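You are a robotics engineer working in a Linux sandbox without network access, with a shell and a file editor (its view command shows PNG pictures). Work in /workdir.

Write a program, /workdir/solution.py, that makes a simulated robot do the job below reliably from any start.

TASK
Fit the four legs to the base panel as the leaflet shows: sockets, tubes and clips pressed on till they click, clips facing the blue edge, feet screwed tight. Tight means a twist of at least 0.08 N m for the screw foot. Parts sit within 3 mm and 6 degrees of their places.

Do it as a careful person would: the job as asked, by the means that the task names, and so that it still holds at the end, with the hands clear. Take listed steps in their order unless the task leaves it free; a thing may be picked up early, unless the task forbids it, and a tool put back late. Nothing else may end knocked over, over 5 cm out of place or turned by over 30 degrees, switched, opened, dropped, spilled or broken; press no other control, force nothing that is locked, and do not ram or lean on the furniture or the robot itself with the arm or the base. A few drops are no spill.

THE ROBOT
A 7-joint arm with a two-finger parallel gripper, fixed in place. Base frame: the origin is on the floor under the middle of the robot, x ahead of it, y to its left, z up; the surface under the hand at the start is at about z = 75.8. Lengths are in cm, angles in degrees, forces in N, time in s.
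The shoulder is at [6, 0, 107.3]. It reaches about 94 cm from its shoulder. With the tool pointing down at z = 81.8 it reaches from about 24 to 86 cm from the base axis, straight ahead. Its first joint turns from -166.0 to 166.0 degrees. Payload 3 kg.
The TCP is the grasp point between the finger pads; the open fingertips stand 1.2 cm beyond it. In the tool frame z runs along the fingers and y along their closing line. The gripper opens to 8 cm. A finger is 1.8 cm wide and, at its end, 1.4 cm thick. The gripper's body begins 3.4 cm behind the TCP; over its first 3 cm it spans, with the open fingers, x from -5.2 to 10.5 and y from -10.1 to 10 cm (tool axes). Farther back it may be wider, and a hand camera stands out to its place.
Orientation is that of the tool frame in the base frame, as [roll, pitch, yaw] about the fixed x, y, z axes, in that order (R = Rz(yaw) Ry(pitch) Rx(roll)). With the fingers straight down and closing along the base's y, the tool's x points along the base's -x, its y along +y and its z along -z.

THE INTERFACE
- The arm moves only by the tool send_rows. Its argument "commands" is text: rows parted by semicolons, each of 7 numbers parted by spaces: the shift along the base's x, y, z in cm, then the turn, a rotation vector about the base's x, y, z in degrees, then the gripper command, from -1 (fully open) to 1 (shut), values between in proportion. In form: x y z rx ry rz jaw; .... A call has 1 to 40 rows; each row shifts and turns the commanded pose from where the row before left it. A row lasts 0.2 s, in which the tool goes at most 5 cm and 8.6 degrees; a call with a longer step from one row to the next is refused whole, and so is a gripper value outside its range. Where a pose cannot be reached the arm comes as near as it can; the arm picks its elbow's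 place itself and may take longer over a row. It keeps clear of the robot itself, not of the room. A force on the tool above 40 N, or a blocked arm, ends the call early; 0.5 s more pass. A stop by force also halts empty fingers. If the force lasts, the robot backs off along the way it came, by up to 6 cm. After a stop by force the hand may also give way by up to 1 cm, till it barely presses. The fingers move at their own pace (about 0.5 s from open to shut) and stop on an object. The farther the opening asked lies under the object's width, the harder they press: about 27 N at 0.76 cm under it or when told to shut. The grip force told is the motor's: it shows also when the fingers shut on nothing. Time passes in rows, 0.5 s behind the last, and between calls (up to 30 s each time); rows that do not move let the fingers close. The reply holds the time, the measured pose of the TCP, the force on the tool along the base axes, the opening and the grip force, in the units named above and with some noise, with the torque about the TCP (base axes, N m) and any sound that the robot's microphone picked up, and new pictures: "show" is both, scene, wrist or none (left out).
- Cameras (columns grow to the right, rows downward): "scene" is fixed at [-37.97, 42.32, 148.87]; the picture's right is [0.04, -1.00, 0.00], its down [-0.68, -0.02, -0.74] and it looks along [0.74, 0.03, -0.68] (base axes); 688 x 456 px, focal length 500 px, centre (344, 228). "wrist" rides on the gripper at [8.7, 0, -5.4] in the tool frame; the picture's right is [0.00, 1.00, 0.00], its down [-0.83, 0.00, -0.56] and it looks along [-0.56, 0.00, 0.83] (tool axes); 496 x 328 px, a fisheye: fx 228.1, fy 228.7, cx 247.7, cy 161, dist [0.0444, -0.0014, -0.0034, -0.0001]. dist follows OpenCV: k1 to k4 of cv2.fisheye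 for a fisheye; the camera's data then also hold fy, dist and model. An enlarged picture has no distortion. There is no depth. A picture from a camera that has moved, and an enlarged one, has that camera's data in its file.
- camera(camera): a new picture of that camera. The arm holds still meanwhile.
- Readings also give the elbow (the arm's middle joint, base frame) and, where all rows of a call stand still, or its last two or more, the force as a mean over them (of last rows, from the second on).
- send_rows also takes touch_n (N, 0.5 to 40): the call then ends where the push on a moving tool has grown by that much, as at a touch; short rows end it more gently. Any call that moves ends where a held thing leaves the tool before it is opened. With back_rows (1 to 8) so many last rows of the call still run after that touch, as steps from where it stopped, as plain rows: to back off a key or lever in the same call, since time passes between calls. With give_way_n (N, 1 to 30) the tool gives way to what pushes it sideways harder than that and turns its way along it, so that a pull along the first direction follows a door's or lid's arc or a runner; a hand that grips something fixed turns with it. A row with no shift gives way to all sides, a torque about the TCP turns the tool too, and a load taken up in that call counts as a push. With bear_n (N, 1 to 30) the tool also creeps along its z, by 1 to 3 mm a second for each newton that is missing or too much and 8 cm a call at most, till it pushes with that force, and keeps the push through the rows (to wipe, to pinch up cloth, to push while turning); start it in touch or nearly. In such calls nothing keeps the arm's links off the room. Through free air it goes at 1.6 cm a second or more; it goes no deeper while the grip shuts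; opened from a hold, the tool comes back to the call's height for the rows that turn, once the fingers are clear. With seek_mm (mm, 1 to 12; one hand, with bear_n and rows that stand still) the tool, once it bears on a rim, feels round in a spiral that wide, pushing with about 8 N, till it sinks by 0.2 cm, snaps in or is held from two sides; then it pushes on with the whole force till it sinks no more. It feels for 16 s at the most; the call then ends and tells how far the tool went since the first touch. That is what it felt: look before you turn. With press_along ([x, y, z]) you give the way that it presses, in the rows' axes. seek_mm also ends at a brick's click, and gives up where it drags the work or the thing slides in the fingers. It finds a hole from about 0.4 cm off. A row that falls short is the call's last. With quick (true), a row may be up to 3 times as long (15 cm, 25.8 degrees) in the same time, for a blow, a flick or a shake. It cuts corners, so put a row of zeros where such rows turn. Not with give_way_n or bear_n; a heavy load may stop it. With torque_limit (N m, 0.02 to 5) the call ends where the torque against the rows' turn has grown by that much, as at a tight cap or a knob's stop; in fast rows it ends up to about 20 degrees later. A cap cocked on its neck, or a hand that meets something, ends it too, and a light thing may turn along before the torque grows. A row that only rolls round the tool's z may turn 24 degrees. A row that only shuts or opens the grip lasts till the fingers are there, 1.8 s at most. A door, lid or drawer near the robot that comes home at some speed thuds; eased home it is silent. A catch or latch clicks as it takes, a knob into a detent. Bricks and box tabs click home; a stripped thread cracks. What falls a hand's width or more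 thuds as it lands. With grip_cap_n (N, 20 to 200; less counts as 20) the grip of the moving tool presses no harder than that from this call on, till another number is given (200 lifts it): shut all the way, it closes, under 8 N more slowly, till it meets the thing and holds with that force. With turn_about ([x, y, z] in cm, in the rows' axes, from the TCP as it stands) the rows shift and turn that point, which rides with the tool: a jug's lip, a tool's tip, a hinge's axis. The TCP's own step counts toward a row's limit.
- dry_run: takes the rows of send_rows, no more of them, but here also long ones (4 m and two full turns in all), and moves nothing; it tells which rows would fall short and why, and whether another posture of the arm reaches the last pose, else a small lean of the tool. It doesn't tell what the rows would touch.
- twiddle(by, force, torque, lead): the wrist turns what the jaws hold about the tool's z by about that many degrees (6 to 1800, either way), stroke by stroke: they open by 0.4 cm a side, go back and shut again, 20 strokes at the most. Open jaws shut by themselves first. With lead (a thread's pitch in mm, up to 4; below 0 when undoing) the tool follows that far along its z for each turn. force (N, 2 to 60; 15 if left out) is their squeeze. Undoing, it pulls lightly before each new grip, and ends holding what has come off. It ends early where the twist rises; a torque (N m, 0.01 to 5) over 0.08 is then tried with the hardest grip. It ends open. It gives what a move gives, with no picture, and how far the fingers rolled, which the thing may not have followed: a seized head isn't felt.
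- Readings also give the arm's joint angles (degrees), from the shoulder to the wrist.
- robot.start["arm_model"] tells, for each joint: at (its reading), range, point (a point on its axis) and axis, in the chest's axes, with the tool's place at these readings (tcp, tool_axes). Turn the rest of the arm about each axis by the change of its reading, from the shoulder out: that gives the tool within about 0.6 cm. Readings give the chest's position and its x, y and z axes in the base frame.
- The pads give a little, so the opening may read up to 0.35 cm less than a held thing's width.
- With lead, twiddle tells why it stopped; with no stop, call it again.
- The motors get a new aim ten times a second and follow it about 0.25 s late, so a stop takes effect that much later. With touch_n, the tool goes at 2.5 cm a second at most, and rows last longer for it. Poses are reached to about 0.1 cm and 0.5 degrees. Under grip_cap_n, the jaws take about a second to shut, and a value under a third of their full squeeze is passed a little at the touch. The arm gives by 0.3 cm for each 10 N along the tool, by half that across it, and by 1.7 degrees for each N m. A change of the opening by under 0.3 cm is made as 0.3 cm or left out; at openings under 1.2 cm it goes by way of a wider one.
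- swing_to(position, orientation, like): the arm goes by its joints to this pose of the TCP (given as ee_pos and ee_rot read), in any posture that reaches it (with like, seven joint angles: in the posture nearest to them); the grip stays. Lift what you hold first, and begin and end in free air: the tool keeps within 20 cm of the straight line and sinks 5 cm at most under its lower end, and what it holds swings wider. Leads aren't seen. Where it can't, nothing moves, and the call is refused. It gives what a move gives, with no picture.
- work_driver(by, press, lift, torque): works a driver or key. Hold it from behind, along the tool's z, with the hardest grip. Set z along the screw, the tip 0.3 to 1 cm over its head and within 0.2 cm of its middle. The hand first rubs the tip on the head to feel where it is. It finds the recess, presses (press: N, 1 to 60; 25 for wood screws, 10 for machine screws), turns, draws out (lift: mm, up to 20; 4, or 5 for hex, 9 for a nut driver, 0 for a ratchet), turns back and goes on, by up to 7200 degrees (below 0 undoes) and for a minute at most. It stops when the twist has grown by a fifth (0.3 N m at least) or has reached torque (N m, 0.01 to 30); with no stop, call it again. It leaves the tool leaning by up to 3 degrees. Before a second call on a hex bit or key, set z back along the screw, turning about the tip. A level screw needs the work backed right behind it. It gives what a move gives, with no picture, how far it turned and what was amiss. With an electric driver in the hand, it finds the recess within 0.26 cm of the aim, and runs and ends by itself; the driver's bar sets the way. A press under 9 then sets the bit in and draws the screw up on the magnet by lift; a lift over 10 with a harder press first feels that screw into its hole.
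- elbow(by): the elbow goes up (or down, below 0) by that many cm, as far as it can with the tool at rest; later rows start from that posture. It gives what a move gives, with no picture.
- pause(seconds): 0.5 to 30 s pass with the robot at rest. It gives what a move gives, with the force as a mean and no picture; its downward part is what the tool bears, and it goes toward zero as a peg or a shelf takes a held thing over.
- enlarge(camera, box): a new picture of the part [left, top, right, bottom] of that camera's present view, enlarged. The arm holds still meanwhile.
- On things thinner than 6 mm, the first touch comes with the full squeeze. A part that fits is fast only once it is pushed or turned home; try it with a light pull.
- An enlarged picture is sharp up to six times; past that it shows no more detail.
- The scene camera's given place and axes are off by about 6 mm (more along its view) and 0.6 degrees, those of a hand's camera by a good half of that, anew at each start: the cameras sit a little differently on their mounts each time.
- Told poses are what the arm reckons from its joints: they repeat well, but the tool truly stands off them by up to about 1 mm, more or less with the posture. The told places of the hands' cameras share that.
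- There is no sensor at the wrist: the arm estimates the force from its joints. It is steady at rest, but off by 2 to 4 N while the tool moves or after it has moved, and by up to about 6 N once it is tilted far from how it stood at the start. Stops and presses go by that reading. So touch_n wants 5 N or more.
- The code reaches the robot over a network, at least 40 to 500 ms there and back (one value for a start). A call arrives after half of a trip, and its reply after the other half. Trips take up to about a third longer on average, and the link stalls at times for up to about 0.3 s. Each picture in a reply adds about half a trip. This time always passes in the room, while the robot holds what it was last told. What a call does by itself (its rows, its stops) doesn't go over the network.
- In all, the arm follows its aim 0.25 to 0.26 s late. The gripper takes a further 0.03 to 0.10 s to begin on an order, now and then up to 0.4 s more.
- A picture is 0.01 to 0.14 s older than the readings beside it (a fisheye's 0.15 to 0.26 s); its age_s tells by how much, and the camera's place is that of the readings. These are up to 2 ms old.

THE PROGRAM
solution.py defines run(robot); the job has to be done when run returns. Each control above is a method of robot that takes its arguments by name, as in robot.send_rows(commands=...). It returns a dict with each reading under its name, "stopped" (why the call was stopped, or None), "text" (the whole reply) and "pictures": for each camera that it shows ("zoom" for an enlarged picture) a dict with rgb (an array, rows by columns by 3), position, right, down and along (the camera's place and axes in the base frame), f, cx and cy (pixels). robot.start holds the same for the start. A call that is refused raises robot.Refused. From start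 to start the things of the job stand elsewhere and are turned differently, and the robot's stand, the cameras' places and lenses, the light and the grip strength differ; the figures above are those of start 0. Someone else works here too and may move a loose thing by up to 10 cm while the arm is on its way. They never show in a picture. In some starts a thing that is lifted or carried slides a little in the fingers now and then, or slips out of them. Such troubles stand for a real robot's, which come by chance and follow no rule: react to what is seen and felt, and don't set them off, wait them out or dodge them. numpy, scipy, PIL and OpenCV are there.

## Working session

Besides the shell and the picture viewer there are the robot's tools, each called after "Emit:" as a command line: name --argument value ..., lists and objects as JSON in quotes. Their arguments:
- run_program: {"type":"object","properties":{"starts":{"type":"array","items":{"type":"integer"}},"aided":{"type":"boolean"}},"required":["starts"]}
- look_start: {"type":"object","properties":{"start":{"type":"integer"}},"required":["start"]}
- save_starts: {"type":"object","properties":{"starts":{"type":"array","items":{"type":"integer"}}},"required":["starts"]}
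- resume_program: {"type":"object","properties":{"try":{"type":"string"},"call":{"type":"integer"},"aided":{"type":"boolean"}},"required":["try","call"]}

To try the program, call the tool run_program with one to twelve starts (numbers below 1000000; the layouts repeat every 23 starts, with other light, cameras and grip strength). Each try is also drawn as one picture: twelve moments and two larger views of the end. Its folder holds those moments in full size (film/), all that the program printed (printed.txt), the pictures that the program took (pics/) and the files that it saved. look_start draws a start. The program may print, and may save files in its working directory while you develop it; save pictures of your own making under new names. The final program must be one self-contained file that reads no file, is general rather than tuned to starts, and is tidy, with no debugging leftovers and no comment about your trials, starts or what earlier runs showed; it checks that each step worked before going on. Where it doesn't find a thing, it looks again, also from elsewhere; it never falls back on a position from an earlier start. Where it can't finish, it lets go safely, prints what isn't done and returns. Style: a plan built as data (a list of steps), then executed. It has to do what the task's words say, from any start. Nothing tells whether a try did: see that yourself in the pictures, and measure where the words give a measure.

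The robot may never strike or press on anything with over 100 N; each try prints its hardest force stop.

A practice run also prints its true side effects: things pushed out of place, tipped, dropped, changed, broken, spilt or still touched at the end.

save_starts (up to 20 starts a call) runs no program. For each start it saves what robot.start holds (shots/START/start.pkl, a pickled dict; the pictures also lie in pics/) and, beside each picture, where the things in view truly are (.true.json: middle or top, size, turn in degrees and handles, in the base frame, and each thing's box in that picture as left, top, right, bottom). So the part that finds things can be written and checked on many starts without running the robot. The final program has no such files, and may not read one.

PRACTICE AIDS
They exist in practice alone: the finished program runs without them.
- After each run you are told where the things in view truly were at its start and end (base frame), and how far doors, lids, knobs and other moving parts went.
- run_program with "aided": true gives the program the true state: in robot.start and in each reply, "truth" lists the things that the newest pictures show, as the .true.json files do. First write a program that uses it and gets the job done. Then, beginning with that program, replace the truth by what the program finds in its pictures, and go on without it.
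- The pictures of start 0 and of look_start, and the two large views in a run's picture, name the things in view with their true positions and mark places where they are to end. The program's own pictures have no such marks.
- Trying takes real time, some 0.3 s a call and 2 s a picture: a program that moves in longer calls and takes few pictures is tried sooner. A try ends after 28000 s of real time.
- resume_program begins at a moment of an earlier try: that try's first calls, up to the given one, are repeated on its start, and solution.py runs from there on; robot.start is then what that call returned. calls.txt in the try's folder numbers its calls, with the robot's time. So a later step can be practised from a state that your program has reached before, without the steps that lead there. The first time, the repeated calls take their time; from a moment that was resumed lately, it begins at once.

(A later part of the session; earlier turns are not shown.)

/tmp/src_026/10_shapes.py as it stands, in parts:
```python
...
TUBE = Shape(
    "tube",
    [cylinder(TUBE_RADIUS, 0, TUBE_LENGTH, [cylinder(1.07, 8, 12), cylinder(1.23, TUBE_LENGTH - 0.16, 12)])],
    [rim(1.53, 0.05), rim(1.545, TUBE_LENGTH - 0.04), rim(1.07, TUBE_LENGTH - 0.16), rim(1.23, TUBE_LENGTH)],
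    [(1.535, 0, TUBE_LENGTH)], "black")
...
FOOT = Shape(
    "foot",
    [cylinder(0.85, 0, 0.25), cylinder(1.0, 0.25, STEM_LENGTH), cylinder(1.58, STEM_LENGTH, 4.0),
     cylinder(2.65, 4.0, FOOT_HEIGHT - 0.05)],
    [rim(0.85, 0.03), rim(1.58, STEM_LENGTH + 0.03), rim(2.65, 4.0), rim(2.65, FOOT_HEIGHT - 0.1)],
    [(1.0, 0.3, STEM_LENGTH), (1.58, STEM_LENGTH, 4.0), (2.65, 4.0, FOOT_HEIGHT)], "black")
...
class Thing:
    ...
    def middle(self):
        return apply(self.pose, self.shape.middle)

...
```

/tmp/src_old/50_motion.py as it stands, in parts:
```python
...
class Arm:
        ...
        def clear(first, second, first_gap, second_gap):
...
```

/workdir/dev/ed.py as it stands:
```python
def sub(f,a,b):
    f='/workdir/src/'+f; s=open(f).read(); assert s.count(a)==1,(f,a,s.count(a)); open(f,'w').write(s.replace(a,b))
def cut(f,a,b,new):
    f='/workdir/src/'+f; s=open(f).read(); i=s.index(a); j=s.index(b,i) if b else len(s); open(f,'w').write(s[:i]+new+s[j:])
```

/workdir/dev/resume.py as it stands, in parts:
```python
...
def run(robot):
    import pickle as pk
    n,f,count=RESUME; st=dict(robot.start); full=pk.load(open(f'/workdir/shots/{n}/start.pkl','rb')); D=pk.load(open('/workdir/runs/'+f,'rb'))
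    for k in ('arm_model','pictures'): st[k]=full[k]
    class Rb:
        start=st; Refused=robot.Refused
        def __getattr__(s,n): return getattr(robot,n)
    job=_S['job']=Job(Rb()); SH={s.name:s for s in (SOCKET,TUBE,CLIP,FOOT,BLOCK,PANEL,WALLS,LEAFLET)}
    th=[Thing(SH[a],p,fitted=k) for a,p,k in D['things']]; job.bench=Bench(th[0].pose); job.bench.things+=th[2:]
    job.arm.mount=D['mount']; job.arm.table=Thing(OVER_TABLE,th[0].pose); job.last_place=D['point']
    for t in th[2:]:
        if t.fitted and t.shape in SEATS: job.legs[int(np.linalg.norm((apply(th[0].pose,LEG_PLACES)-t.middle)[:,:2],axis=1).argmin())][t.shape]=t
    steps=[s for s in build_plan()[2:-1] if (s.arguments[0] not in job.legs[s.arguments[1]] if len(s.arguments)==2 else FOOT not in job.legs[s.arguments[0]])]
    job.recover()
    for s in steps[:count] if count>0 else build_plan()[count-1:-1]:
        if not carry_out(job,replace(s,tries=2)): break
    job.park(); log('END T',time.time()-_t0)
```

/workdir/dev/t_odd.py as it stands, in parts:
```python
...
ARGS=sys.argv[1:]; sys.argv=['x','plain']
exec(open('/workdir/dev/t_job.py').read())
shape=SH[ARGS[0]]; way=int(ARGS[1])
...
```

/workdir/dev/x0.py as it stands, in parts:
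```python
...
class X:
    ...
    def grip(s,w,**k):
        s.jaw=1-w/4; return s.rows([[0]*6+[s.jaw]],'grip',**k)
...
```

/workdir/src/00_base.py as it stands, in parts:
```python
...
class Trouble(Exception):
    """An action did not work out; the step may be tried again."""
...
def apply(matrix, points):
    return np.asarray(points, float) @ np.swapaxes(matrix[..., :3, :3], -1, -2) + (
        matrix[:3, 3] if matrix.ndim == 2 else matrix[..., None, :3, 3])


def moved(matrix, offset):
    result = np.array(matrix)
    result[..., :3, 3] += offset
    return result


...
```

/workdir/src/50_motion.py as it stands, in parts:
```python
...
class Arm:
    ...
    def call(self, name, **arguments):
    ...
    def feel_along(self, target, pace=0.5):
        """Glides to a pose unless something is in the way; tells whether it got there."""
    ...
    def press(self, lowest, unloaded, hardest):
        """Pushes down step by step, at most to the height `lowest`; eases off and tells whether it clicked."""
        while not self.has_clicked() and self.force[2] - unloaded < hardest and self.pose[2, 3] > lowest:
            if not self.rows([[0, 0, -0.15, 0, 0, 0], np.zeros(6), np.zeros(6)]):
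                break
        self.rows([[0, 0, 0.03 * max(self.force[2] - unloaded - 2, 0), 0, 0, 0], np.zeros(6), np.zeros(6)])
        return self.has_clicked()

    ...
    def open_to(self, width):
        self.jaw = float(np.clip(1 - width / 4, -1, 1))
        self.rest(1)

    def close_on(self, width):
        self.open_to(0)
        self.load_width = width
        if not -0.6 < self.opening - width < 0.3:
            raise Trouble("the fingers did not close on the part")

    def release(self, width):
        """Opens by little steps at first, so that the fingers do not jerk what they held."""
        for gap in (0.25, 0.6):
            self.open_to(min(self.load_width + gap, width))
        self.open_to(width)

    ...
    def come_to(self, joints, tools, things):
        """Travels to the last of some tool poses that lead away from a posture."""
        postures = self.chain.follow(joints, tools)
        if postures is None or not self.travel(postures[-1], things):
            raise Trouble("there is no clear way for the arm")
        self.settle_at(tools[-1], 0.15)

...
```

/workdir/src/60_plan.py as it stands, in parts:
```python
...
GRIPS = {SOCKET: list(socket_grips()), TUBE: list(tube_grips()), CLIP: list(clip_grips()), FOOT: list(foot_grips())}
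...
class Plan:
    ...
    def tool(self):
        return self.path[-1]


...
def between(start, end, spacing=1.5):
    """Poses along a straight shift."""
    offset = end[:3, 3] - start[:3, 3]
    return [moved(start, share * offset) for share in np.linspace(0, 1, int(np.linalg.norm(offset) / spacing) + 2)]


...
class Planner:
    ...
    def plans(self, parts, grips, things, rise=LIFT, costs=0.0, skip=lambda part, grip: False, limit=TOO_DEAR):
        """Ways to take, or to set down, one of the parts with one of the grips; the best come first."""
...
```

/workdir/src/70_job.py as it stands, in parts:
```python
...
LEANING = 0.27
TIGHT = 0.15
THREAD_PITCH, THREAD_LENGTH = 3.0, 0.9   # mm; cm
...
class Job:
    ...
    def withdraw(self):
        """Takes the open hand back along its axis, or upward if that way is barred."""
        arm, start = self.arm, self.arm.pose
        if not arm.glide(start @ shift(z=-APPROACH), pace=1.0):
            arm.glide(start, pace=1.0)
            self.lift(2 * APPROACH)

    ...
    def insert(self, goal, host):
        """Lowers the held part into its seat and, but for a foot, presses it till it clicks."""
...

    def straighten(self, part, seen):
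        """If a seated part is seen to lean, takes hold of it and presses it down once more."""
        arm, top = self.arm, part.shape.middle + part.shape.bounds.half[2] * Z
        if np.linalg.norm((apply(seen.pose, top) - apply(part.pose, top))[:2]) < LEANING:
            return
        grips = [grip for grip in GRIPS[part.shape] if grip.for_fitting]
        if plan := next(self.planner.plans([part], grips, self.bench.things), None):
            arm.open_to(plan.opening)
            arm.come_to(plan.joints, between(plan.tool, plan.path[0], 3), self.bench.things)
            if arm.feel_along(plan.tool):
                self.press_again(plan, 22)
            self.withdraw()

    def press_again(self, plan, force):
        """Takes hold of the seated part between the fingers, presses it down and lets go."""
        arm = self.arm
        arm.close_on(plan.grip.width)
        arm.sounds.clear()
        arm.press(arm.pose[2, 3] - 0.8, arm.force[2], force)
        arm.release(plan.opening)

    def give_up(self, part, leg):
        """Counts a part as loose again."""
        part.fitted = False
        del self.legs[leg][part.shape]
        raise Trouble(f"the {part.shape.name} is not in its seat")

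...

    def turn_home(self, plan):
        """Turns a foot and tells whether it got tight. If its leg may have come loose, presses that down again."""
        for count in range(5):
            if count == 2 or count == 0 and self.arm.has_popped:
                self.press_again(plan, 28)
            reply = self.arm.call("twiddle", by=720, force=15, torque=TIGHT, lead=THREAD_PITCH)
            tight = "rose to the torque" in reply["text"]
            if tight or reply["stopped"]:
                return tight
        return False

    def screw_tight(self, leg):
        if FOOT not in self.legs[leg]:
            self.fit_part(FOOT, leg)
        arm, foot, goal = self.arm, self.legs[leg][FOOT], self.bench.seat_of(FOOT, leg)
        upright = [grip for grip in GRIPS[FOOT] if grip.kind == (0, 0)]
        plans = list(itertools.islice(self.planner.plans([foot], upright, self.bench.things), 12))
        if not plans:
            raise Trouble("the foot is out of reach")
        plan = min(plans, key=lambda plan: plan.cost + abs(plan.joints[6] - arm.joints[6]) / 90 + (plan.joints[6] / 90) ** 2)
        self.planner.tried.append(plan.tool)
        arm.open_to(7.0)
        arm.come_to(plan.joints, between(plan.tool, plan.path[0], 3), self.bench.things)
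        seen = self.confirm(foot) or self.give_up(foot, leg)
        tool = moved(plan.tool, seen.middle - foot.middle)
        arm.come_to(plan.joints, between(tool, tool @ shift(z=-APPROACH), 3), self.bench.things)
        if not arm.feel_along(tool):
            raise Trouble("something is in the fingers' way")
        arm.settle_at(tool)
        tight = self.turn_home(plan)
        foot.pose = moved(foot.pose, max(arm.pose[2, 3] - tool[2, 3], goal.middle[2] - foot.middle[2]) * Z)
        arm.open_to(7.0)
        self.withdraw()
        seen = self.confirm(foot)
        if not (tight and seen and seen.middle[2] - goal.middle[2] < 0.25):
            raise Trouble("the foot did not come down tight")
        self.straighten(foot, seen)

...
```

```bash
cd /workdir; cut -c1-260 runs/029_start52/log.txt | grep -v "picture\|swing" | sed "s/{'by': 720, 'force': 15, 'torque': 0.15, 'lead': 3.0}//"
```

```text
recover
    1 send_ 1366.90 [43.78, 15.36, 96.76] [-179.9, -0.8, 135.2] F [1.0, -0.8, -1.7] w 8.00 q    
    3 send_ 1368.90 [45.26, 16.07, 97.96] [-175.7, -9.7, 117.9] F [-0.0, 0.2, -1.3] w 8.00 q    
    6 send_ 1373.00 [45.91, 13.31, 97.83] [172.2, -11.1, -146.9] F [0.8, -0.1, -0.2] w 8.00 q    
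stock [0, 0, 0, 0, 0] l1.00 b1.00 b1.00 T 24.97
== screw 3
    8 send_ 1374.70 [45.91, 13.31, 97.83] [172.2, -11.1, -146.9] F [0.8, -0.1, -0.2] w 6.99 q    
    10 send_ 1377.20 [43.66, 15.43, 96.61] [179.9, -0.1, -144.9] F [0.7, 0.4, -0.7] w 6.99 q    
confirm 11 score 0.71 off [-0.12  0.02  0.06] [ 0.2  0.  -0. ] TRUE-goal [-0.09 -0.04  0.14] yaw -22.0 tilt 1
    12 send_ 1378.70 [43.59, 15.53, 96.83] [179.9, -0.1, -144.9] F [0.5, 0.4, -1.2] w 6.99 q    
    13 send_ 1382.30 [43.63, 15.37, 90.69] [-179.8, 0.3, -144.8] F [0.4, 0.4, -0.9] w 6.99 q   {'touch_n': 9} 
    14 send_ 1383.50 [43.54, 15.47, 90.77] [179.9, -0.1, -144.8] F [1.2, 0.0, -1.0] w 6.99 q    
    15 twidd 1432.20 [43.63, 15.45, 90.76] [179.5, 0.0, -145.0] F [0.2, -0.9, 0.0] w 6.65 q    fingers rolled: 720.0|strokes: 6
    16 twidd 1480.20 [43.6, 15.31, 90.78] [178.6, 0.2, -145.2] F [1.2, -0.5, -1.3] w 6.63 q    fingers rolled: 720.0|strokes: 6
    17 send_ 1481.70 [43.61, 15.31, 90.78] [178.5, 0.0, -145.2] F [1.2, -0.8, -0.1] w 5.22 q    
    18 send_ 1482.90 [43.64, 15.32, 90.77] [178.5, 0.0, -145.2] F [0.7, -0.9, 3.5] w 5.22 q    
    19 send_ 1484.10 [43.7, 15.33, 90.76] [178.5, 0.0, -145.2] F [0.4, -1.2, 6.1] w 5.22 q    
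    20 send_ 1485.30 [43.71, 15.34, 90.74] [178.6, 0.0, -145.2] F [-0.2, -1.6, 11.0] w 5.22 q    
    21 send_ 1486.50 [43.79, 15.4, 90.73] [178.6, 0.1, -145.2] F [-0.4, -1.4, 13.3] w 5.22 q    
    22 send_ 1487.70 [43.8, 15.4, 90.58] [178.6, 0.2, -145.2] F [-0.9, 0.2, 14.1] w 5.22 q    
    23 send_ 1488.90 [43.82, 15.39, 90.58] [178.5, 0.2, -145.2] F [-1.4, 1.4, 15.5] w 5.22 q    
    24 send_ 1490.10 [43.81, 15.4, 90.58] [178.6, 0.3, -145.2] F [-1.0, 1.3, 19.7] w 5.22 q    
    25 send_ 1491.30 [43.79, 15.41, 90.58] [178.7, 0.4, -145.2] F [-0.8, 1.0, 21.7] w 5.22 q    
    26 send_ 1492.50 [43.83, 15.42, 90.57] [178.6, 0.4, -145.2] F [-2.7, 0.2, 26.3] w 5.22 q    
    27 send_ 1493.80 [43.87, 15.43, 90.57] [178.7, 0.4, -145.2] F [-3.2, 0.1, 28.7] w 5.22 q    
    28 send_ 1494.90 [43.82, 15.4, 90.58] [178.7, 0.5, -145.2] F [0.6, 0.5, 12.0] w 5.22 q    
    29 send_ 1496.70 [43.79, 15.39, 90.59] [178.7, 0.4, -145.2] F [1.7, 1.0, -1.3] w 5.53 q    
    30 send_ 1498.00 [43.8, 15.39, 90.6] [178.7, 0.4, -145.2] F [1.8, 1.0, -1.4] w 5.93 q    
    31 send_ 1499.00 [43.8, 15.39, 90.6] [178.7, 0.4, -145.2] F [1.8, 1.0, -1.4] w 7.33 q    
    32 twidd 1549.10 [43.81, 15.18, 90.32] [178.3, 0.3, -145.6] F [1.6, 0.3, -0.7] w 6.67 q    fingers rolled: 720.0|strokes: 6
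    33 twidd 1598.20 [43.81, 15.21, 90.01] [177.5, -0.1, -145.7] F [1.3, -0.4, -0.9] w 6.67 q    fingers rolled: 720.0|strokes: 6
    34 twidd 1650.30 [43.88, 15.21, 90.01] [177.0, 0.1, -145.9] F [1.5, -2.1, -0.5] w 6.67 q    fingers rolled: 720.0|strokes: 6
    35 send_ 1651.70 [43.88, 15.21, 90.01] [177.0, 0.1, -145.9] F [1.2, -1.8, -0.4] w 6.95 q    
    36 send_ 1653.90 [43.99, 14.89, 96.01] [177.0, 0.1, -145.9] F [-0.2, -0.1, -0.6] w 6.95 q    
confirm 37 score 0.73 off [-0.12 -0.03 -0.17] [-1.3  0.8 -0. ] TRUE-goal [ 0.01 -0.04 -0.23] yaw -23.0 tilt 0
!! screw the front right foot tight: the foot did not come down tight
recover
    38 send_ 1655.20 [43.98, 14.9, 96.01] [177.0, 0.1, -145.9] F [-0.2, -0.2, -0.6] w 7.96 q    
    40 send_ 1658.20 [43.18, 14.33, 98.05] [176.7, -9.4, 151.4] F [0.5, 0.2, -0.5] w 7.96 q    
    43 send_ 1661.50 [45.94, 13.29, 97.85] [172.2, -11.2, -146.8] F [0.6, -1.3, 0.4] w 7.96 q    
stock [0, 0, 0, 0, 0] l1.00 b1.00 b1.00 T 295.50
== screw 3
    45 send_ 1663.20 [45.94, 13.3, 97.85] [172.2, -11.2, -146.8] F [0.6, -1.3, 0.4] w 6.95 q    
    47 send_ 1666.10 [43.67, 15.37, 95.98] [179.7, -0.3, -174.7] F [1.8, -0.4, -0.7] w 6.95 q    
confirm 48 score 0.75 off [-0.11  0.01 -0.18] [-0.5  1.1 -0. ] TRUE-goal [ 0.01 -0.04 -0.23] yaw -23.0 tilt 0
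    50 send_ 1668.50 [43.58, 15.48, 95.79] [-179.8, 0.2, -174.7] F [0.4, -0.4, -0.9] w 6.95 q    
    51 send_ 1672.10 [43.57, 15.45, 89.83] [-179.7, 0.1, -175.2] F [-0.2, 0.3, -0.7] w 6.95 q   {'touch_n': 9} 
    52 send_ 1673.30 [43.59, 15.45, 89.71] [179.7, -0.3, -174.7] F [-0.2, 0.7, -0.7] w 6.95 q    
    53 send_ 1674.60 [43.57, 15.45, 89.76] [-179.7, 0.1, -174.7] F [0.4, -0.4, -0.9] w 6.95 q    
    54 twidd 1722.60 [43.63, 15.44, 89.74] [180.0, 0.1, -175.5] F [1.1, 0.7, -2.1] w 6.69 q    fingers rolled: 720.0|strokes: 5
    55 twidd 1770.30 [43.7, 15.46, 89.75] [-179.6, 0.2, -176.0] F [0.3, -1.1, -0.1] w 6.69 q    fingers rolled: 720.0|strokes: 5
    56 send_ 1771.80 [43.7, 15.47, 89.75] [-179.7, 0.2, -176.0] F [0.3, -1.1, -0.1] w 5.26 q    
    57 send_ 1773.00 [43.71, 15.47, 89.75] [-179.7, 0.2, -176.0] F [-0.0, -1.4, 2.6] w 5.26 q    
    58 send_ 1774.20 [43.75, 15.47, 89.75] [-179.7, 0.2, -176.0] F [-0.9, -1.9, 7.6] w 5.26 q    
    59 send_ 1775.40 [43.79, 15.48, 89.75] [-179.7, 0.3, -176.0] F [-0.8, -2.1, 9.4] w 5.26 q    
    60 send_ 1776.60 [43.78, 15.49, 89.75] [-179.7, 0.4, -176.0] F [-0.9, -2.7, 14.0] w 5.26 q    
    61 send_ 1777.80 [43.8, 15.5, 89.75] [-179.6, 0.4, -176.1] F [-1.1, -2.9, 16.3] w 5.26 q    
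    62 send_ 1779.00 [43.87, 15.54, 89.73] [-179.6, 0.6, -176.1] F [-1.9, -3.2, 20.5] w 5.26 q    
    63 send_ 1780.20 [43.86, 15.5, 89.72] [-179.7, 0.7, -176.0] F [-1.8, -2.3, 22.8] w 5.26 q    
    64 send_ 1781.50 [43.91, 15.52, 89.72] [-179.7, 0.8, -176.0] F [-2.1, -1.4, 27.6] w 5.26 q    
    65 send_ 1782.70 [44.0, 15.51, 89.72] [-179.8, 0.9, -176.0] F [-2.3, -1.0, 29.6] w 5.26 q    
    66 send_ 1783.90 [43.8, 15.52, 89.72] [-179.8, 0.6, -176.0] F [1.0, -0.3, 11.4] w 5.26 q    
    67 send_ 1785.30 [43.78, 15.51, 89.71] [-179.8, 0.5, -176.0] F [0.4, 0.0, -0.9] w 5.57 q    
    68 send_ 1786.60 [43.78, 15.51, 89.72] [-179.8, 0.5, -176.0] F [0.4, 0.0, -1.1] w 5.85 q    
    69 send_ 1787.60 [43.78, 15.51, 89.72] [-179.8, 0.5, -176.0] F [0.4, 0.1, -1.1] w 7.26 q    
    70 twidd 1835.90 [43.7, 15.47, 89.72] [-178.8, 0.0, -176.7] F [0.5, -0.1, -0.5] w 6.71 q    fingers rolled: 720.0|strokes: 5
    71 twidd 1884.20 [43.68, 15.62, 89.8] [-178.3, -0.1, -177.8] F [0.1, 0.3, -0.6] w 6.71 q    fingers rolled: 720.0|strokes: 5
    72 twidd 1942.10 [43.67, 15.65, 89.9] [-178.7, -0.3, 178.4] F [1.0, 0.2, -1.7] w 6.71 q    fingers rolled: 720.0|strokes: 7
    73 send_ 1942.90 [43.67, 15.66, 89.91] [-178.7, -0.3, 178.4] F [1.2, -0.1, -1.8] w 6.99 q    
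    74 send_ 1944.90 [43.73, 15.77, 95.94] [-178.7, -0.3, 178.4] F [1.1, -0.3, -1.9] w 6.99 q    
confirm 75 score 0.75 off [-0.1  -0.02 -0.25] [-0.5  2.  -0. ] TRUE-goal [ 0.01 -0.04 -0.35] yaw -30.0 tilt 0
!! screw the front right foot tight: the foot did not come down tight
    76 send_ 1946.00 [43.73, 15.77, 95.93] [-178.7, -0.3, 178.4] F [1.1, -0.2, -1.9] w 8.00 q    
    78 send_ 1949.10 [42.48, 29.74, 109.33] [-179.9, -24.1, 179.9] F [2.1, 0.0, -1.1] w 8.00 q    
END T 612.86
```

```bash
cd /workdir; cat > /tmp/r.py <<'E'
RESUME=(52,'026_start52/v0700.pkl',-1)
_st=Job.screw_tight
def _x(self,leg):
    t=self.legs[leg][TUBE]
    Job.press_again=(lambda f: lambda s,p,force: f(s,p,30))(Job.press_again)
    self.straighten(t,replace(t,pose=moved(t.pose,X)))
    _st(self,leg)
Job.screw_tight=_x
E
sed -i 's/replace(s,tries=2)/replace(s,tries=1)/' dev/resume.py; dev/mk dev/resume.py /tmp/r.py
```

```text
(no output)
```

Emit:
resume_program --try "026_start52" --call 701 --aided true

```text
start 52: the program ran to its end; ended at 1508 s after 44 calls; force stops 0; side effects: none; picture: runs/030_start52/film.png
truly, at the start (base frame, cm): leg socket middle [10.3, 40.2, 75.9], turned 82.0 degrees; leg socket middle [72.5, -9.1, 75.9], turned 62.0 degrees; leg socket middle [18.7, 50.7, 75.9], turned -128.0 degrees; leg socket middle [58.8, 16.1, 75.9], turned 141.0 degrees; leg tube middle [34.6, 57.9, 75.6], turned 147.0 degrees; leg tube middle [45.8, 4.1, 75.6], turned -14.0 degrees; leg tube middle [5.4, 63.9, 75.6], turned 31.0 degrees; leg tube middle [80.6, 2.0, 75.6], turned 113.0 degrees; kickboard clip middle [23.5, 77.3, 75.2], turned 95.0 degrees; kickboard clip middle [67.2, 21.4, 75.2], turned -95.0 degrees; screw foot middle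 [-2.9, 51.6, 76.6], turned 82.0 degrees; screw foot middle [83.5, 22.8, 76.6], turned -138.0 degrees; screw foot middle [15.2, 32.2, 76.6], turned -164.0 degrees; screw foot middle [58.9, -0.3, 77.2], turned -44.0 degrees; drilled block middle [11.1, 56.4, 75.6], turned -51.0 degrees
truly, at the end (base frame, cm): leg socket middle [43.7, 15.4, 76.7], turned 45.0 degrees; leg socket middle [34.1, 48.2, 76.7], turned -135.0 degrees; leg socket middle [55.3, 27.0, 76.8], turned -135.0 degrees; leg socket middle [22.5, 36.6, 76.7], turned -135.0 degrees; leg tube middle [34.1, 48.2, 82.1], turned 67.0 degrees; leg tube middle [55.3, 27.0, 82.2], turned -35.0 degrees; leg tube middle [22.5, 36.7, 82.1], turned 105.0 degrees; leg tube middle [43.7, 15.4, 82.1], turned -85.0 degrees; kickboard clip middle [22.0, 36.2, 80.0], turned -46.0 degrees; kickboard clip middle [43.2, 15.1, 79.9], turned -51.0 degrees; screw foot middle [34.1, 48.2, 87.7], turned 102.0 degrees; screw foot middle [22.5, 36.7, 87.7], turned 42.0 degrees; screw foot middle [43.6, 15.4, 87.7], turned -20.0 degrees; screw foot middle [55.3, 26.9, 87.8], turned -67.0 degrees
```

```bash
cd /workdir; cut -c1-260 runs/030_start52/log.txt | grep -v "picture\|swing" | sed "s/{'by': 720, 'force': 15, 'torque': 0.15, 'lead': 3.0}//" | sed -n 6,42p
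```

```text
    8 send_ 1378.60 [45.93, 13.29, 97.84] [172.3, -11.1, -147.0] F [0.7, -0.2, -0.3] w 5.09 q    
    12 send_ 1385.70 [49.46, 13.91, 83.36] [153.6, -89.9, -168.7] F [0.5, 0.9, -0.6] w 5.09 q    
    13 send_ 1389.10 [43.76, 15.41, 83.37] [153.3, -89.9, -168.5] F [-0.2, -0.3, -0.5] w 5.09 q   {'touch_n': 9} 
    14 send_ 1390.10 [43.76, 15.41, 83.39] [-0.2, -89.9, -14.9] F [-0.1, -0.4, 0.0] w 3.02 q    
    15 send_ 1391.30 [43.77, 15.42, 83.38] [7.9, -89.8, -23.0] F [-0.3, -0.9, 6.4] w 3.02 q    
    16 send_ 1392.50 [43.78, 15.44, 83.37] [10.5, -89.8, -25.6] F [-0.4, -1.0, 9.7] w 3.02 q    
    17 send_ 1393.70 [43.81, 15.46, 83.33] [6.1, -89.7, -21.2] F [-0.6, -1.4, 15.2] w 3.02 q    
    18 send_ 1394.90 [43.84, 15.42, 83.21] [-16.5, -89.5, 1.4] F [-0.5, -2.4, 16.7] w 3.02 q    heard: snap
    19 send_ 1396.20 [43.83, 15.42, 83.22] [-12.7, -89.6, -2.3] F [2.3, -0.4, 3.1] w 3.02 q    
    20 send_ 1397.70 [43.83, 15.42, 83.22] [-13.2, -89.6, -1.9] F [0.4, -0.3, 0.2] w 3.33 q    
    21 send_ 1398.50 [43.83, 15.42, 83.22] [-12.8, -89.6, -2.3] F [0.3, -0.3, 0.1] w 3.72 q    
    22 send_ 1399.50 [43.83, 15.42, 83.22] [-12.9, -89.6, -2.1] F [0.3, -0.3, 0.1] w 5.13 q    
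    23 send_ 1401.50 [49.56, 13.86, 83.1] [-31.2, -89.8, 15.8] F [-2.0, -0.2, -0.9] w 5.13 q    
STRAIGHTENED
== screw 3
    24 send_ 1402.80 [49.55, 13.87, 83.1] [-28.7, -89.8, 13.4] F [-2.0, -0.1, -0.9] w 7.03 q    
    29 send_ 1411.20 [43.77, 15.48, 96.68] [-179.9, 0.0, -174.6] F [0.0, 0.0, 0.1] w 7.03 q    
confirm 30 score 0.76 off [-0.04  0.01 -0.07] [-0.   0.2 -0. ] TRUE-goal [ 0.01 -0.04  0.04] yaw -22.0 tilt 0
    32 send_ 1413.50 [43.65, 15.47, 96.69] [-179.9, 0.0, -175.1] F [0.0, 0.3, -0.4] w 7.03 q    
    33 send_ 1417.10 [43.65, 15.43, 90.54] [-179.9, 0.0, -175.1] F [0.8, 0.1, 0.0] w 7.03 q   {'touch_n': 9} 
    34 send_ 1418.30 [43.67, 15.42, 90.64] [179.6, 0.0, -174.6] F [0.2, 0.0, -0.4] w 7.03 q    
    35 twidd 1465.70 [43.67, 15.48, 89.97] [179.5, 0.5, -175.2] F [1.0, 0.6, -0.8] w 6.71 q    fingers rolled: 720.0|strokes: 5
    36 twidd 1499.10 [43.58, 15.38, 89.74] [-179.5, 1.1, -116.2] F [1.1, -0.6, -0.7] w 6.78 q    fingers rolled: 341.0|strokes: 4|stopped: the twist at the wrist rose to the torque asked for
    37 send_ 1500.40 [43.58, 15.38, 89.74] [-179.5, 1.1, -116.2] F [1.1, -0.6, -0.7] w 7.09 q    
    38 send_ 1502.70 [43.49, 15.31, 95.72] [-179.5, 1.1, -116.2] F [0.3, -0.8, -1.4] w 7.09 q    
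confirm 39 score 0.75 off [-0.08 -0.05 -0.08] [-0.6  0.1 -0. ] TRUE-goal [-0.09 -0.04  0.02] yaw -20.0 tilt 0
    40 send_ 1504.00 [43.49, 15.31, 95.71] [-179.5, 1.1, -116.2] F [0.3, -0.8, -1.5] w 7.98 q    
    43 send_ 1508.10 [33.93, 34.7, 109.34] [179.9, -24.1, -59.8] F [1.8, -0.3, -1.4] w 7.98 q    
END T 122.62
```

```bash
cd /workdir; cat > /tmp/e.py <<'E'
import sys; sys.path.insert(0,'/workdir/dev')
from ed import *
J='70_job.py'
cut(J,'    def straighten(self, part, seen):','    def give_up(','''    def press_again(self, part):
        """Takes hold of a seated part and presses it down once more."""
        arm, grips = self.arm, [grip for grip in GRIPS[part.shape] if grip.for_fitting]
        if plan := next(self.planner.plans([part], grips, self.bench.things), None):
            arm.open_to(plan.opening)
            arm.come_to(plan.joints, between(plan.tool, plan.path[0], 3), self.bench.things)
            if arm.feel_along(plan.tool):
                arm.close_on(plan.grip.width)
                arm.sounds.clear()
                arm.press(plan.tool[2, 3] - 0.5, arm.force[2], 27)
                arm.release(plan.opening)
            self.withdraw()

    def straighten(self, part, seen):
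        top = part.shape.middle + part.shape.bounds.half[2] * Z
        if np.linalg.norm((apply(seen.pose, top) - apply(part.pose, top))[:2]) > LEANING:
            self.press_again(part)

''')
cut(J,'    def turn_home(self, plan):','    def screw_tight(','''    def turn_home(self):
        """Turns the foot between the fingers; tells whether it got tight."""
        for _ in range(3):
            reply = self.arm.call("twiddle", by=720, force=15, torque=TIGHT, lead=THREAD_PITCH)
            tight = "rose to the torque" in reply["text"]
            if tight or reply["stopped"]:
                return tight
        return False

''')
sub(J,'tight = self.turn_home(plan)','tight = self.turn_home()')
sub(J,'''        upright = [grip for grip in GRIPS[FOOT] if grip.kind == (0, 0)]
''','''        if arm.has_popped:
            self.press_again(self.legs[leg][TUBE])
        upright = [grip for grip in GRIPS[FOOT] if grip.kind == (0, 0)]
''')
sub(J,'''        if not (tight and seen and seen.middle[2] - goal.middle[2] < 0.25):
            raise Trouble("the foot did not come down tight")
''','''        if not tight:
            self.press_again(self.legs[leg][TUBE])
            raise Trouble("the foot does not get tight; its tube may have been turning with it")
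        if not seen or seen.middle[2] - goal.middle[2] > 0.25:
            raise Trouble("the foot has not come down")
''')
E
python /tmp/e.py; dev/mk; (OMP_NUM_THREADS=1 timeout 500 python dev/t_odd.py socket 2 100 201 302 403 504 605 706 807 908 1009 1110 1211 > /tmp/o1 2>&1 &  HEM=1 OMP_NUM_THREADS=1 timeout 500 python dev/t_odd.py socket 2 100 201 302 403 504 605 706 807 908 1009 1110 1211 > /tmp/o2 2>&1; wait); cat /tmp/o1 /tmp/o2 | cut -c1-200
```

```text
socket 2 100 ok 10s takes 2 at -12 7 z76 r44 room 1.5  
socket 2 201 ok 10s takes 2 at -6 23 z74 r44 room 0.3  
socket 2 302 ok 10s takes 2 at -11 -16 z76 r43 room 1.5  
socket 2 403 ok 11s takes 2 at -10 -19 z76 r41 room 1.5  
socket 2 504 ok 11s takes 2 at -9 9 z76 r38 room 0.6  
socket 2 605 ok 11s takes 2 at -8 0 z76 r47 room 1.5  
socket 2 706 ok 10s takes 2 at -2 7 z76 r44 room 1.5  
socket 2 807 ok 10s takes 2 at -10 -5 z76 r37 room 1.5  
socket 2 908 ok 10s takes 2 at -5 -23 z74 r53 room 0.5  
socket 2 1009 ok 9s takes 2 at -14 27 z74 r48 room 4.1  
socket 2 1110 ok 10s takes 2 at 0 7 z76 r51 room 1.5  
socket 2 1211 ok 6s takes 2 at 1 31 z74 r62 room 1.1  
socket socket 2 100 ok 8s takes 2 at 4 -17 z76 r64 room 0.1  
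block socket 2 201 ok 8s takes 2 at -3 45 z74 r61 room 0.0  
socket socket 2 302 ok 12s takes 2 at 7 -11 z76 r59 room -0.0  
socket socket 2 403 ok 11s takes 2 at 13 17 z76 r65 room 0.1  
panel socket 2 504 ok 9s takes 2 at 9 -23 z74 r60 room 0.0  
socket socket 2 605 ok 14s takes 2 at 3 -15 z76 r61 room 0.1  
socket socket 2 706 ok 7s takes 2 at -4 15 z76 r45 room -0.0  
socket socket 2 807 ok 9s takes 2 at -4 17 z76 r55 room 0.2  
block socket 2 908 ok 72s takes 3 at 14 -41 z74 r77 room -0.0  
block socket 2 1009 ok 55s takes 3 at -3 -44 z74 r54 room 0.0  
socket socket 2 1110 ok 9s takes 2 at 7 -10 z76 r59 room 0.0  
socket socket 2 1211 ok 7s takes 2 at 3 16 z76 r56 room 0.1  
```

Emit:
run_program --starts '[20,21,22,24,54,55,56]'

```text
start 20: the program ran to its end; ended at 1736 s after 858 calls; force stops 0; side effects: none; picture: runs/031_start20/film.png
truly, at the start (base frame, cm): leg socket middle [1.5, 49.8, 75.9], turned -47.0 degrees; leg socket middle [41.2, 20.8, 75.9], turned -46.0 degrees; leg socket middle [35.2, 65.0, 75.9], turned 164.0 degrees; leg socket middle [48.9, 48.6, 75.9], turned 156.0 degrees; leg tube middle [9.4, 57.1, 75.6], turned 61.0 degrees; leg tube middle [48.4, 17.9, 75.6], turned 40.0 degrees; leg tube middle [22.5, 69.7, 75.6], turned -161.0 degrees; leg tube middle [71.9, 20.3, 75.6], turned 32.0 degrees; kickboard clip middle [20.7, 81.5, 75.2], turned -75.0 degrees; kickboard clip middle [68.0, 44.3, 75.2], turned 111.0 degrees; screw foot middle [14.9, 72.6, 76.6], turned 134.0 degrees; screw foot middle [46.1, 29.9, 76.6], turned 4.0 degrees; screw foot middle [6.5, 39.3, 76.6], turned 16.0 degrees
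truly, at the end (base frame, cm): leg socket middle [33.1, 26.0, 76.7], turned 135.0 degrees; leg socket middle [44.7, 37.6, 76.7], turned 135.0 degrees; leg socket middle [23.5, 58.8, 76.7], turned -135.0 degrees; leg socket middle [11.9, 47.2, 76.7], turned -45.0 degrees; leg tube middle [11.9, 47.3, 82.1], turned 105.0 degrees; leg tube middle [44.7, 37.6, 82.1], turned -41.0 degrees; leg tube middle [23.5, 58.8, 82.1], turned -15.0 degrees; leg tube middle [33.1, 26.0, 82.1], turned -14.0 degrees; kickboard clip middle [32.7, 25.6, 79.9], turned -44.0 degrees; kickboard clip middle [11.4, 46.8, 79.9], turned -45.0 degrees; screw foot middle [23.4, 58.8, 87.7], turned 71.0 degrees; screw foot middle [11.9, 47.3, 87.7], turned 144.0 degrees; screw foot middle [33.1, 26.0, 87.7], turned -73.0 degrees; screw foot middle [44.7, 37.6, 87.7], turned 116.0 degrees
survey the table: the hand ran into something
survey the table: the hand ran into something
put in the front right foot: no foot is to be seen
put in the front right foot: the hand ran into something
put in the front right foot: the foot is not where it was
All four legs are fitted.

start 21: the program ran to its end; ended at 1358 s after 598 calls; force stops 0; side effects: none; picture: runs/031_start21/film.png
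truly, at the start (base frame, cm): leg socket middle [36.6, 63.4, 75.9], turned 22.0 degrees; leg socket middle [58.3, 6.7, 75.9], turned -75.0 degrees; leg socket middle [24.0, 50.7, 75.9], turned 37.0 degrees; leg socket middle [72.2, 21.5, 75.9], turned -47.0 degrees; leg tube middle [46.4, 69.8, 75.6], turned -1.0 degrees; leg tube middle [55.8, -4.6, 75.6], turned -69.0 degrees; leg tube middle [17.7, 40.3, 75.6], turned -140.0 degrees; leg tube middle [68.8, 38.6, 75.6], turned 159.0 degrees; kickboard clip middle [57.6, 50.4, 75.2], turned 23.0 degrees; kickboard clip middle [90.3, 11.8, 75.2], turned 156.0 degrees; screw foot middle [13.4, 70.2, 75.9], turned -152.0 degrees; screw foot middle [44.0, 8.6, 76.6], turned 83.0 degrees; screw foot middle [33.6, 74.1, 76.6], turned 161.0 degrees; screw foot middle [72.5, -11.0, 75.9], turned 113.0 degrees; drilled block middle [71.8, -0.6, 75.6], turned -34.0 degrees
truly, at the end (base frame, cm): leg socket middle [41.1, 48.2, 76.7], turned -45.0 degrees; leg socket middle [62.4, 27.0, 76.7], turned 135.0 degrees; leg socket middle [29.5, 36.7, 76.7], turned 45.0 degrees; leg socket middle [50.8, 15.4, 76.7], turned -45.0 degrees; leg tube middle [41.1, 48.3, 82.1], turned -15.0 degrees; leg tube middle [50.8, 15.4, 82.1], turned -15.0 degrees; leg tube middle [29.5, 36.7, 82.1], turned 105.0 degrees; leg tube middle [62.4, 27.0, 82.1], turned -45.0 degrees; kickboard clip middle [29.1, 36.2, 79.9], turned -45.0 degrees; kickboard clip middle [50.3, 15.0, 79.9], turned -46.0 degrees; screw foot middle [50.8, 15.4, 87.7], turned -117.0 degrees; screw foot middle [62.4, 27.0, 87.7], turned -133.0 degrees; screw foot middle [41.1, 48.3, 87.7], turned 79.0 degrees; screw foot middle [29.5, 36.7, 87.7], turned 47.0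 degrees
press on the front left socket: the socket is not where it was
press on the front right clip: the hand ran into something
All four legs are fitted.

start 22: the program ran to its end; ended at 1615 s after 664 calls; force stops 0; side effects: none; picture: runs/031_start22/film.png
truly, at the start (base frame, cm): leg socket middle [16.6, 51.5, 75.9], turned -17.0 degrees; leg socket middle [57.0, 15.9, 75.9], turned 100.0 degrees; leg socket middle [32.3, 66.7, 75.9], turned -73.0 degrees; leg socket middle [68.2, 20.5, 75.9], turned 9.0 degrees; leg tube middle [27.1, 56.0, 75.6], turned 3.0 degrees; leg tube middle [73.3, 31.9, 75.6], turned 20.0 degrees; leg tube middle [8.5, 64.8, 75.6], turned 36.0 degrees; leg tube middle [68.7, 49.0, 75.6], turned 117.0 degrees; kickboard clip middle [49.7, 69.3, 75.2], turned -37.0 degrees; kickboard clip middle [68.9, 4.4, 75.2], turned -134.0 degrees; screw foot middle [19.6, 84.5, 76.6], turned 24.0 degrees; screw foot middle [75.2, -0.5, 76.6], turned -1.0 degrees; screw foot middle [11.0, 76.0, 76.6], turned 149.0 degrees; screw foot middle [87.8, 26.6, 77.2], turned 135.0 degrees
truly, at the end (base frame, cm): leg socket middle [65.9, 37.6, 76.7], turned -135.0 degrees; leg socket middle [33.1, 47.2, 76.7], turned -135.0 degrees; leg socket middle [54.3, 26.0, 76.7], turned 135.0 degrees; leg socket middle [44.7, 58.8, 76.7], turned 135.0 degrees; leg tube middle [44.7, 58.8, 82.1], turned 145.0 degrees; leg tube middle [65.9, 37.6, 82.1], turned -65.0 degrees; leg tube middle [33.1, 47.2, 82.1], turned 127.0 degrees; leg tube middle [54.3, 26.0, 82.1], turned 9.0 degrees; kickboard clip middle [53.9, 25.6, 79.9], turned -44.0 degrees; kickboard clip middle [32.7, 46.8, 79.9], turned -45.0 degrees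; screw foot middle [33.1, 47.2, 87.7], turned -167.0 degrees; screw foot middle [44.7, 58.8, 87.7], turned 49.0 degrees; screw foot middle [65.8, 37.6, 87.7], turned 88.0 degrees; screw foot middle [54.3, 26.0, 87.7], turned -35.0 degrees; leaflet middle [72.9, 67.8, 87.3], turned -46.0 degrees
press on the front right tube: the tube is not where it was
All four legs are fitted.

start 24: the program ran to its end; ended at 1213 s after 573 calls; force stops 0; side effects: none; picture: runs/031_start24/film.png
truly, at the start (base frame, cm): leg socket middle [41.3, 52.6, 75.9], turned 52.0 degrees; leg socket middle [41.1, -47.0, 75.9], turned 178.0 degrees; leg socket middle [43.3, 27.3, 75.9], turned -43.0 degrees; leg socket middle [71.8, -41.2, 75.9], turned -106.0 degrees; leg tube middle [69.7, 24.0, 75.6], turned 104.0 degrees; leg tube middle [68.5, -10.1, 75.6], turned 41.0 degrees; leg tube middle [56.1, 25.9, 75.6], turned 161.0 degrees; leg tube middle [51.2, -26.3, 75.6], turned -118.0 degrees; kickboard clip middle [69.7, 7.5, 75.2], turned -60.0 degrees; kickboard clip middle [62.8, -24.9, 75.2], turned 23.0 degrees; screw foot middle [50.1, 51.5, 76.6], turned 103.0 degrees; screw foot middle [34.1, -23.1, 76.6], turned 19.0 degrees; screw foot middle [58.7, 48.1, 76.6], turned 133.0 degrees; screw foot middle [55.3, -50.0, 76.6], turned 114.0 degrees; drilled block middle [47.5, 38.5, 75.6], turned -90.0 degrees
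truly, at the end (base frame, cm): leg socket middle [41.8, -15.0, 76.7], turned 0.0 degrees; leg socket middle [58.2, -15.0, 76.7], turned -90.0 degrees; leg socket middle [41.8, 15.0, 76.7], turned 0.0 degrees; leg socket middle [58.2, 15.0, 76.7], turned 90.0 degrees; leg tube middle [41.7, -15.0, 82.1], turned -60.0 degrees; leg tube middle [41.8, 15.0, 82.1], turned 130.0 degrees; leg tube middle [58.2, 15.0, 82.1], turned 70.0 degrees; leg tube middle [58.1, -15.0, 82.1], turned -70.0 degrees; kickboard clip middle [41.2, -15.0, 79.9], turned -89.0 degrees; kickboard clip middle [41.2, 15.0, 79.9], turned -89.0 degrees; screw foot middle [58.1, -14.9, 87.7], turned -46.0 degrees; screw foot middle [41.7, -15.0, 87.7], turned 74.0 degrees; screw foot middle [41.8, 15.1, 87.7], turned -63.0 degrees; screw foot middle [58.2, 15.0, 87.7], turned -93.0 degrees
press on the rear left socket: the socket is not where it was
All four legs are fitted.

start 54: the program ran to its end; ended at 1236 s after 598 calls; force stops 0; side effects: none; picture: runs/031_start54/film.png
truly, at the start (base frame, cm): leg socket middle [18.4, 63.9, 75.9], turned 48.0 degrees; leg socket middle [50.2, 23.6, 75.9], turned -39.0 degrees; leg socket middle [29.6, 85.3, 75.9], turned -140.0 degrees; leg socket middle [64.9, 35.2, 75.9], turned 18.0 degrees; leg tube middle [-5.2, 71.8, 75.6], turned -123.0 degrees; leg tube middle [56.7, 54.0, 75.6], turned -81.0 degrees; leg tube middle [34.2, 71.8, 75.6], turned 172.0 degrees; leg tube middle [43.1, 18.3, 75.6], turned 137.0 degrees; kickboard clip middle [7.0, 82.3, 75.2], turned 59.0 degrees; kickboard clip middle [70.3, 41.4, 75.2], turned 154.0 degrees; screw foot middle [2.3, 63.8, 77.2], turned -45.0 degrees; screw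 foot middle [76.0, 9.8, 76.6], turned 63.0 degrees; screw foot middle [11.7, 57.3, 76.6], turned 80.0 degrees; screw foot middle [79.9, 44.8, 76.6], turned 90.0 degrees; drilled block middle [64.3, 17.0, 75.6], turned -45.0 degrees
truly, at the end (base frame, cm): leg socket middle [55.3, 41.2, 76.7], turned -45.0 degrees; leg socket middle [22.5, 50.8, 76.7], turned -135.0 degrees; leg socket middle [43.7, 29.6, 76.7], turned 45.0 degrees; leg socket middle [34.1, 62.4, 76.7], turned -45.0 degrees; leg tube middle [22.5, 50.8, 82.1], turned 125.0 degrees; leg tube middle [55.3, 41.2, 82.1], turned -155.0 degrees; leg tube middle [34.1, 62.4, 82.1], turned -25.0 degrees; leg tube middle [43.7, 29.5, 82.1], turned -15.0 degrees; kickboard clip middle [22.0, 50.3, 79.9], turned -46.0 degrees; kickboard clip middle [43.3, 29.1, 79.9], turned -45.0 degrees; screw foot middle [22.5, 50.8, 87.7], turned 135.0 degrees; screw foot middle [34.1, 62.3, 87.7], turned 13.0 degrees; screw foot middle [55.3, 41.2, 87.7], turned -53.0 degrees; screw foot middle [43.6, 29.5, 87.7], turned -110.0 degrees; leaflet middle [64.3, 74.5, 87.3], turned -50.0 degrees
All four legs are fitted.

start 55: the program ran to its end; ended at 1295 s after 603 calls; force stops 0; side effects: none; picture: runs/031_start55/film.png
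truly, at the start (base frame, cm): leg socket middle [36.4, 34.7, 75.9], turned 59.0 degrees; leg socket middle [48.4, -20.0, 75.9], turned -172.0 degrees; leg socket middle [52.1, 36.2, 75.9], turned 141.0 degrees; leg socket middle [42.7, -40.4, 75.9], turned -23.0 degrees; leg tube middle [70.4, 57.5, 75.6], turned 165.0 degrees; leg tube middle [35.4, -20.5, 75.6], turned 38.0 degrees; leg tube middle [37.8, 64.0, 75.6], turned 122.0 degrees; leg tube middle [66.7, -5.7, 75.6], turned -71.0 degrees; kickboard clip middle [72.7, 21.3, 75.2], turned -105.0 degrees; kickboard clip middle [79.6, -21.6, 75.2], turned 89.0 degrees; screw foot middle [43.4, 54.4, 75.9], turned 171.0 degrees; screw foot middle [31.4, -11.5, 76.6], turned -50.0 degrees; screw foot middle [62.7, 57.6, 76.6], turned 6.0 degrees; screw foot middle [70.2, -33.8, 76.6], turned 87.0 degrees; drilled block middle [47.5, -28.5, 75.6], turned -90.0 degrees
truly, at the end (base frame, cm): leg socket middle [41.8, -5.0, 76.7], turned 0.0 degrees; leg socket middle [41.8, 25.0, 76.7], turned -90.0 degrees; leg socket middle [58.2, -5.0, 76.7], turned -90.0 degrees; leg socket middle [58.2, 25.0, 76.7], turned 90.0 degrees; leg tube middle [41.8, -5.0, 82.1], turned -48.0 degrees; leg tube middle [58.2, -5.0, 82.1], turned -50.0 degrees; leg tube middle [41.8, 25.0, 82.1], turned 51.0 degrees; leg tube middle [58.2, 25.0, 82.1], turned 89.0 degrees; kickboard clip middle [41.2, 25.0, 79.9], turned -89.0 degrees; kickboard clip middle [41.2, -5.0, 79.9], turned -89.0 degrees; screw foot middle [41.8, -5.0, 87.7], turned -93.0 degrees; screw foot middle [41.8, 25.0, 87.7], turned -6.0 degrees; screw foot middle [58.2, -5.0, 87.7], turned -95.0 degrees; screw foot middle [58.2, 25.1, 87.7], turned -180.0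 degrees
All four legs are fitted.

start 56: the program ran to its end; ended at 593 s after 357 calls; force stops 0; side effects: none; picture: runs/031_start56/film.png
truly, at the start (base frame, cm): leg socket middle [20.2, 52.3, 75.9], turned 165.0 degrees; leg socket middle [55.6, 6.9, 75.9], turned 14.0 degrees; leg socket middle [26.5, 62.9, 75.9], turned 60.0 degrees; leg socket middle [68.3, -8.8, 75.9], turned 171.0 degrees; leg tube middle [34.6, 75.8, 75.6], turned -5.0 degrees; leg tube middle [69.9, 20.5, 75.6], turned 45.0 degrees; leg tube middle [31.2, 57.8, 75.5], turned 113.0 degrees; leg tube middle [55.2, 14.8, 75.6], turned -32.0 degrees; kickboard clip middle [53.9, 49.0, 75.2], turned 134.0 degrees; kickboard clip middle [87.2, 17.8, 75.2], turned -74.0 degrees; screw foot middle [0.5, 60.5, 76.6], turned -58.0 degrees; screw foot middle [40.4, 12.2, 76.6], turned 172.0 degrees; screw foot middle [20.4, 34.5, 76.6], turned 143.0 degrees; screw foot middle [65.1, 34.6, 76.6], turned 65.0 degrees; drilled block middle [9.4, 61.8, 75.6], turned -43.0 degrees
truly, at the end (base frame, cm): leg socket middle [58.8, 30.5, 76.7], turned 135.0 degrees; leg socket middle [47.3, 18.9, 76.8], turned 135.0 degrees; leg socket middle [26.0, 40.2, 76.7], turned -45.0 degrees; leg socket middle [37.6, 51.8, 76.7], turned -135.0 degrees; leg tube middle [26.1, 40.2, 82.1], turned 118.0 degrees; leg tube middle [58.8, 30.5, 82.1], turned -45.0 degrees; leg tube middle [37.6, 51.8, 82.1], turned 124.0 degrees; leg tube middle [55.2, 14.8, 75.6], turned -32.0 degrees; kickboard clip middle [53.9, 49.0, 75.2], turned 134.0 degrees; kickboard clip middle [87.2, 17.8, 75.2], turned -74.0 degrees; screw foot middle [0.5, 60.5, 76.6], turned -58.0 degrees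; screw foot middle [40.4, 12.2, 76.6], turned 172.0 degrees; screw foot middle [20.4, 34.5, 76.6], turned 143.0 degrees; screw foot middle [65.1, 34.6, 76.6], turned 65.0 degrees
press on the front left tube: the tube does not go home
press on the front left tube: there is no way to set the part down
press on the front left tube: there is no way to set the part down
press on the front left tube: there is no way to set the part down
press on the front left tube: there is no way to set the part down
press on the front left tube: there is no way to set the part down
press on the front left tube: there is no way to set the part down
press on the front left tube: there is no way to set the part down
press on the front left tube: there is no way to set the part down
press on the front left tube: there is no way to set the part down
press on the front left tube: there is no way to set the part down
press on the front left tube: there is no way to set the part down
Not done: press on the front left tube; press on the front right tube; press on the front left clip; press on the front right clip; put in the rear left foot; screw the rear left foot tight; put in the rear right foot; screw the rear right foot tight; put in the front left foot; screw the front left foot tight; put in the front right foot; screw the front right foot tight; take the hand away
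```

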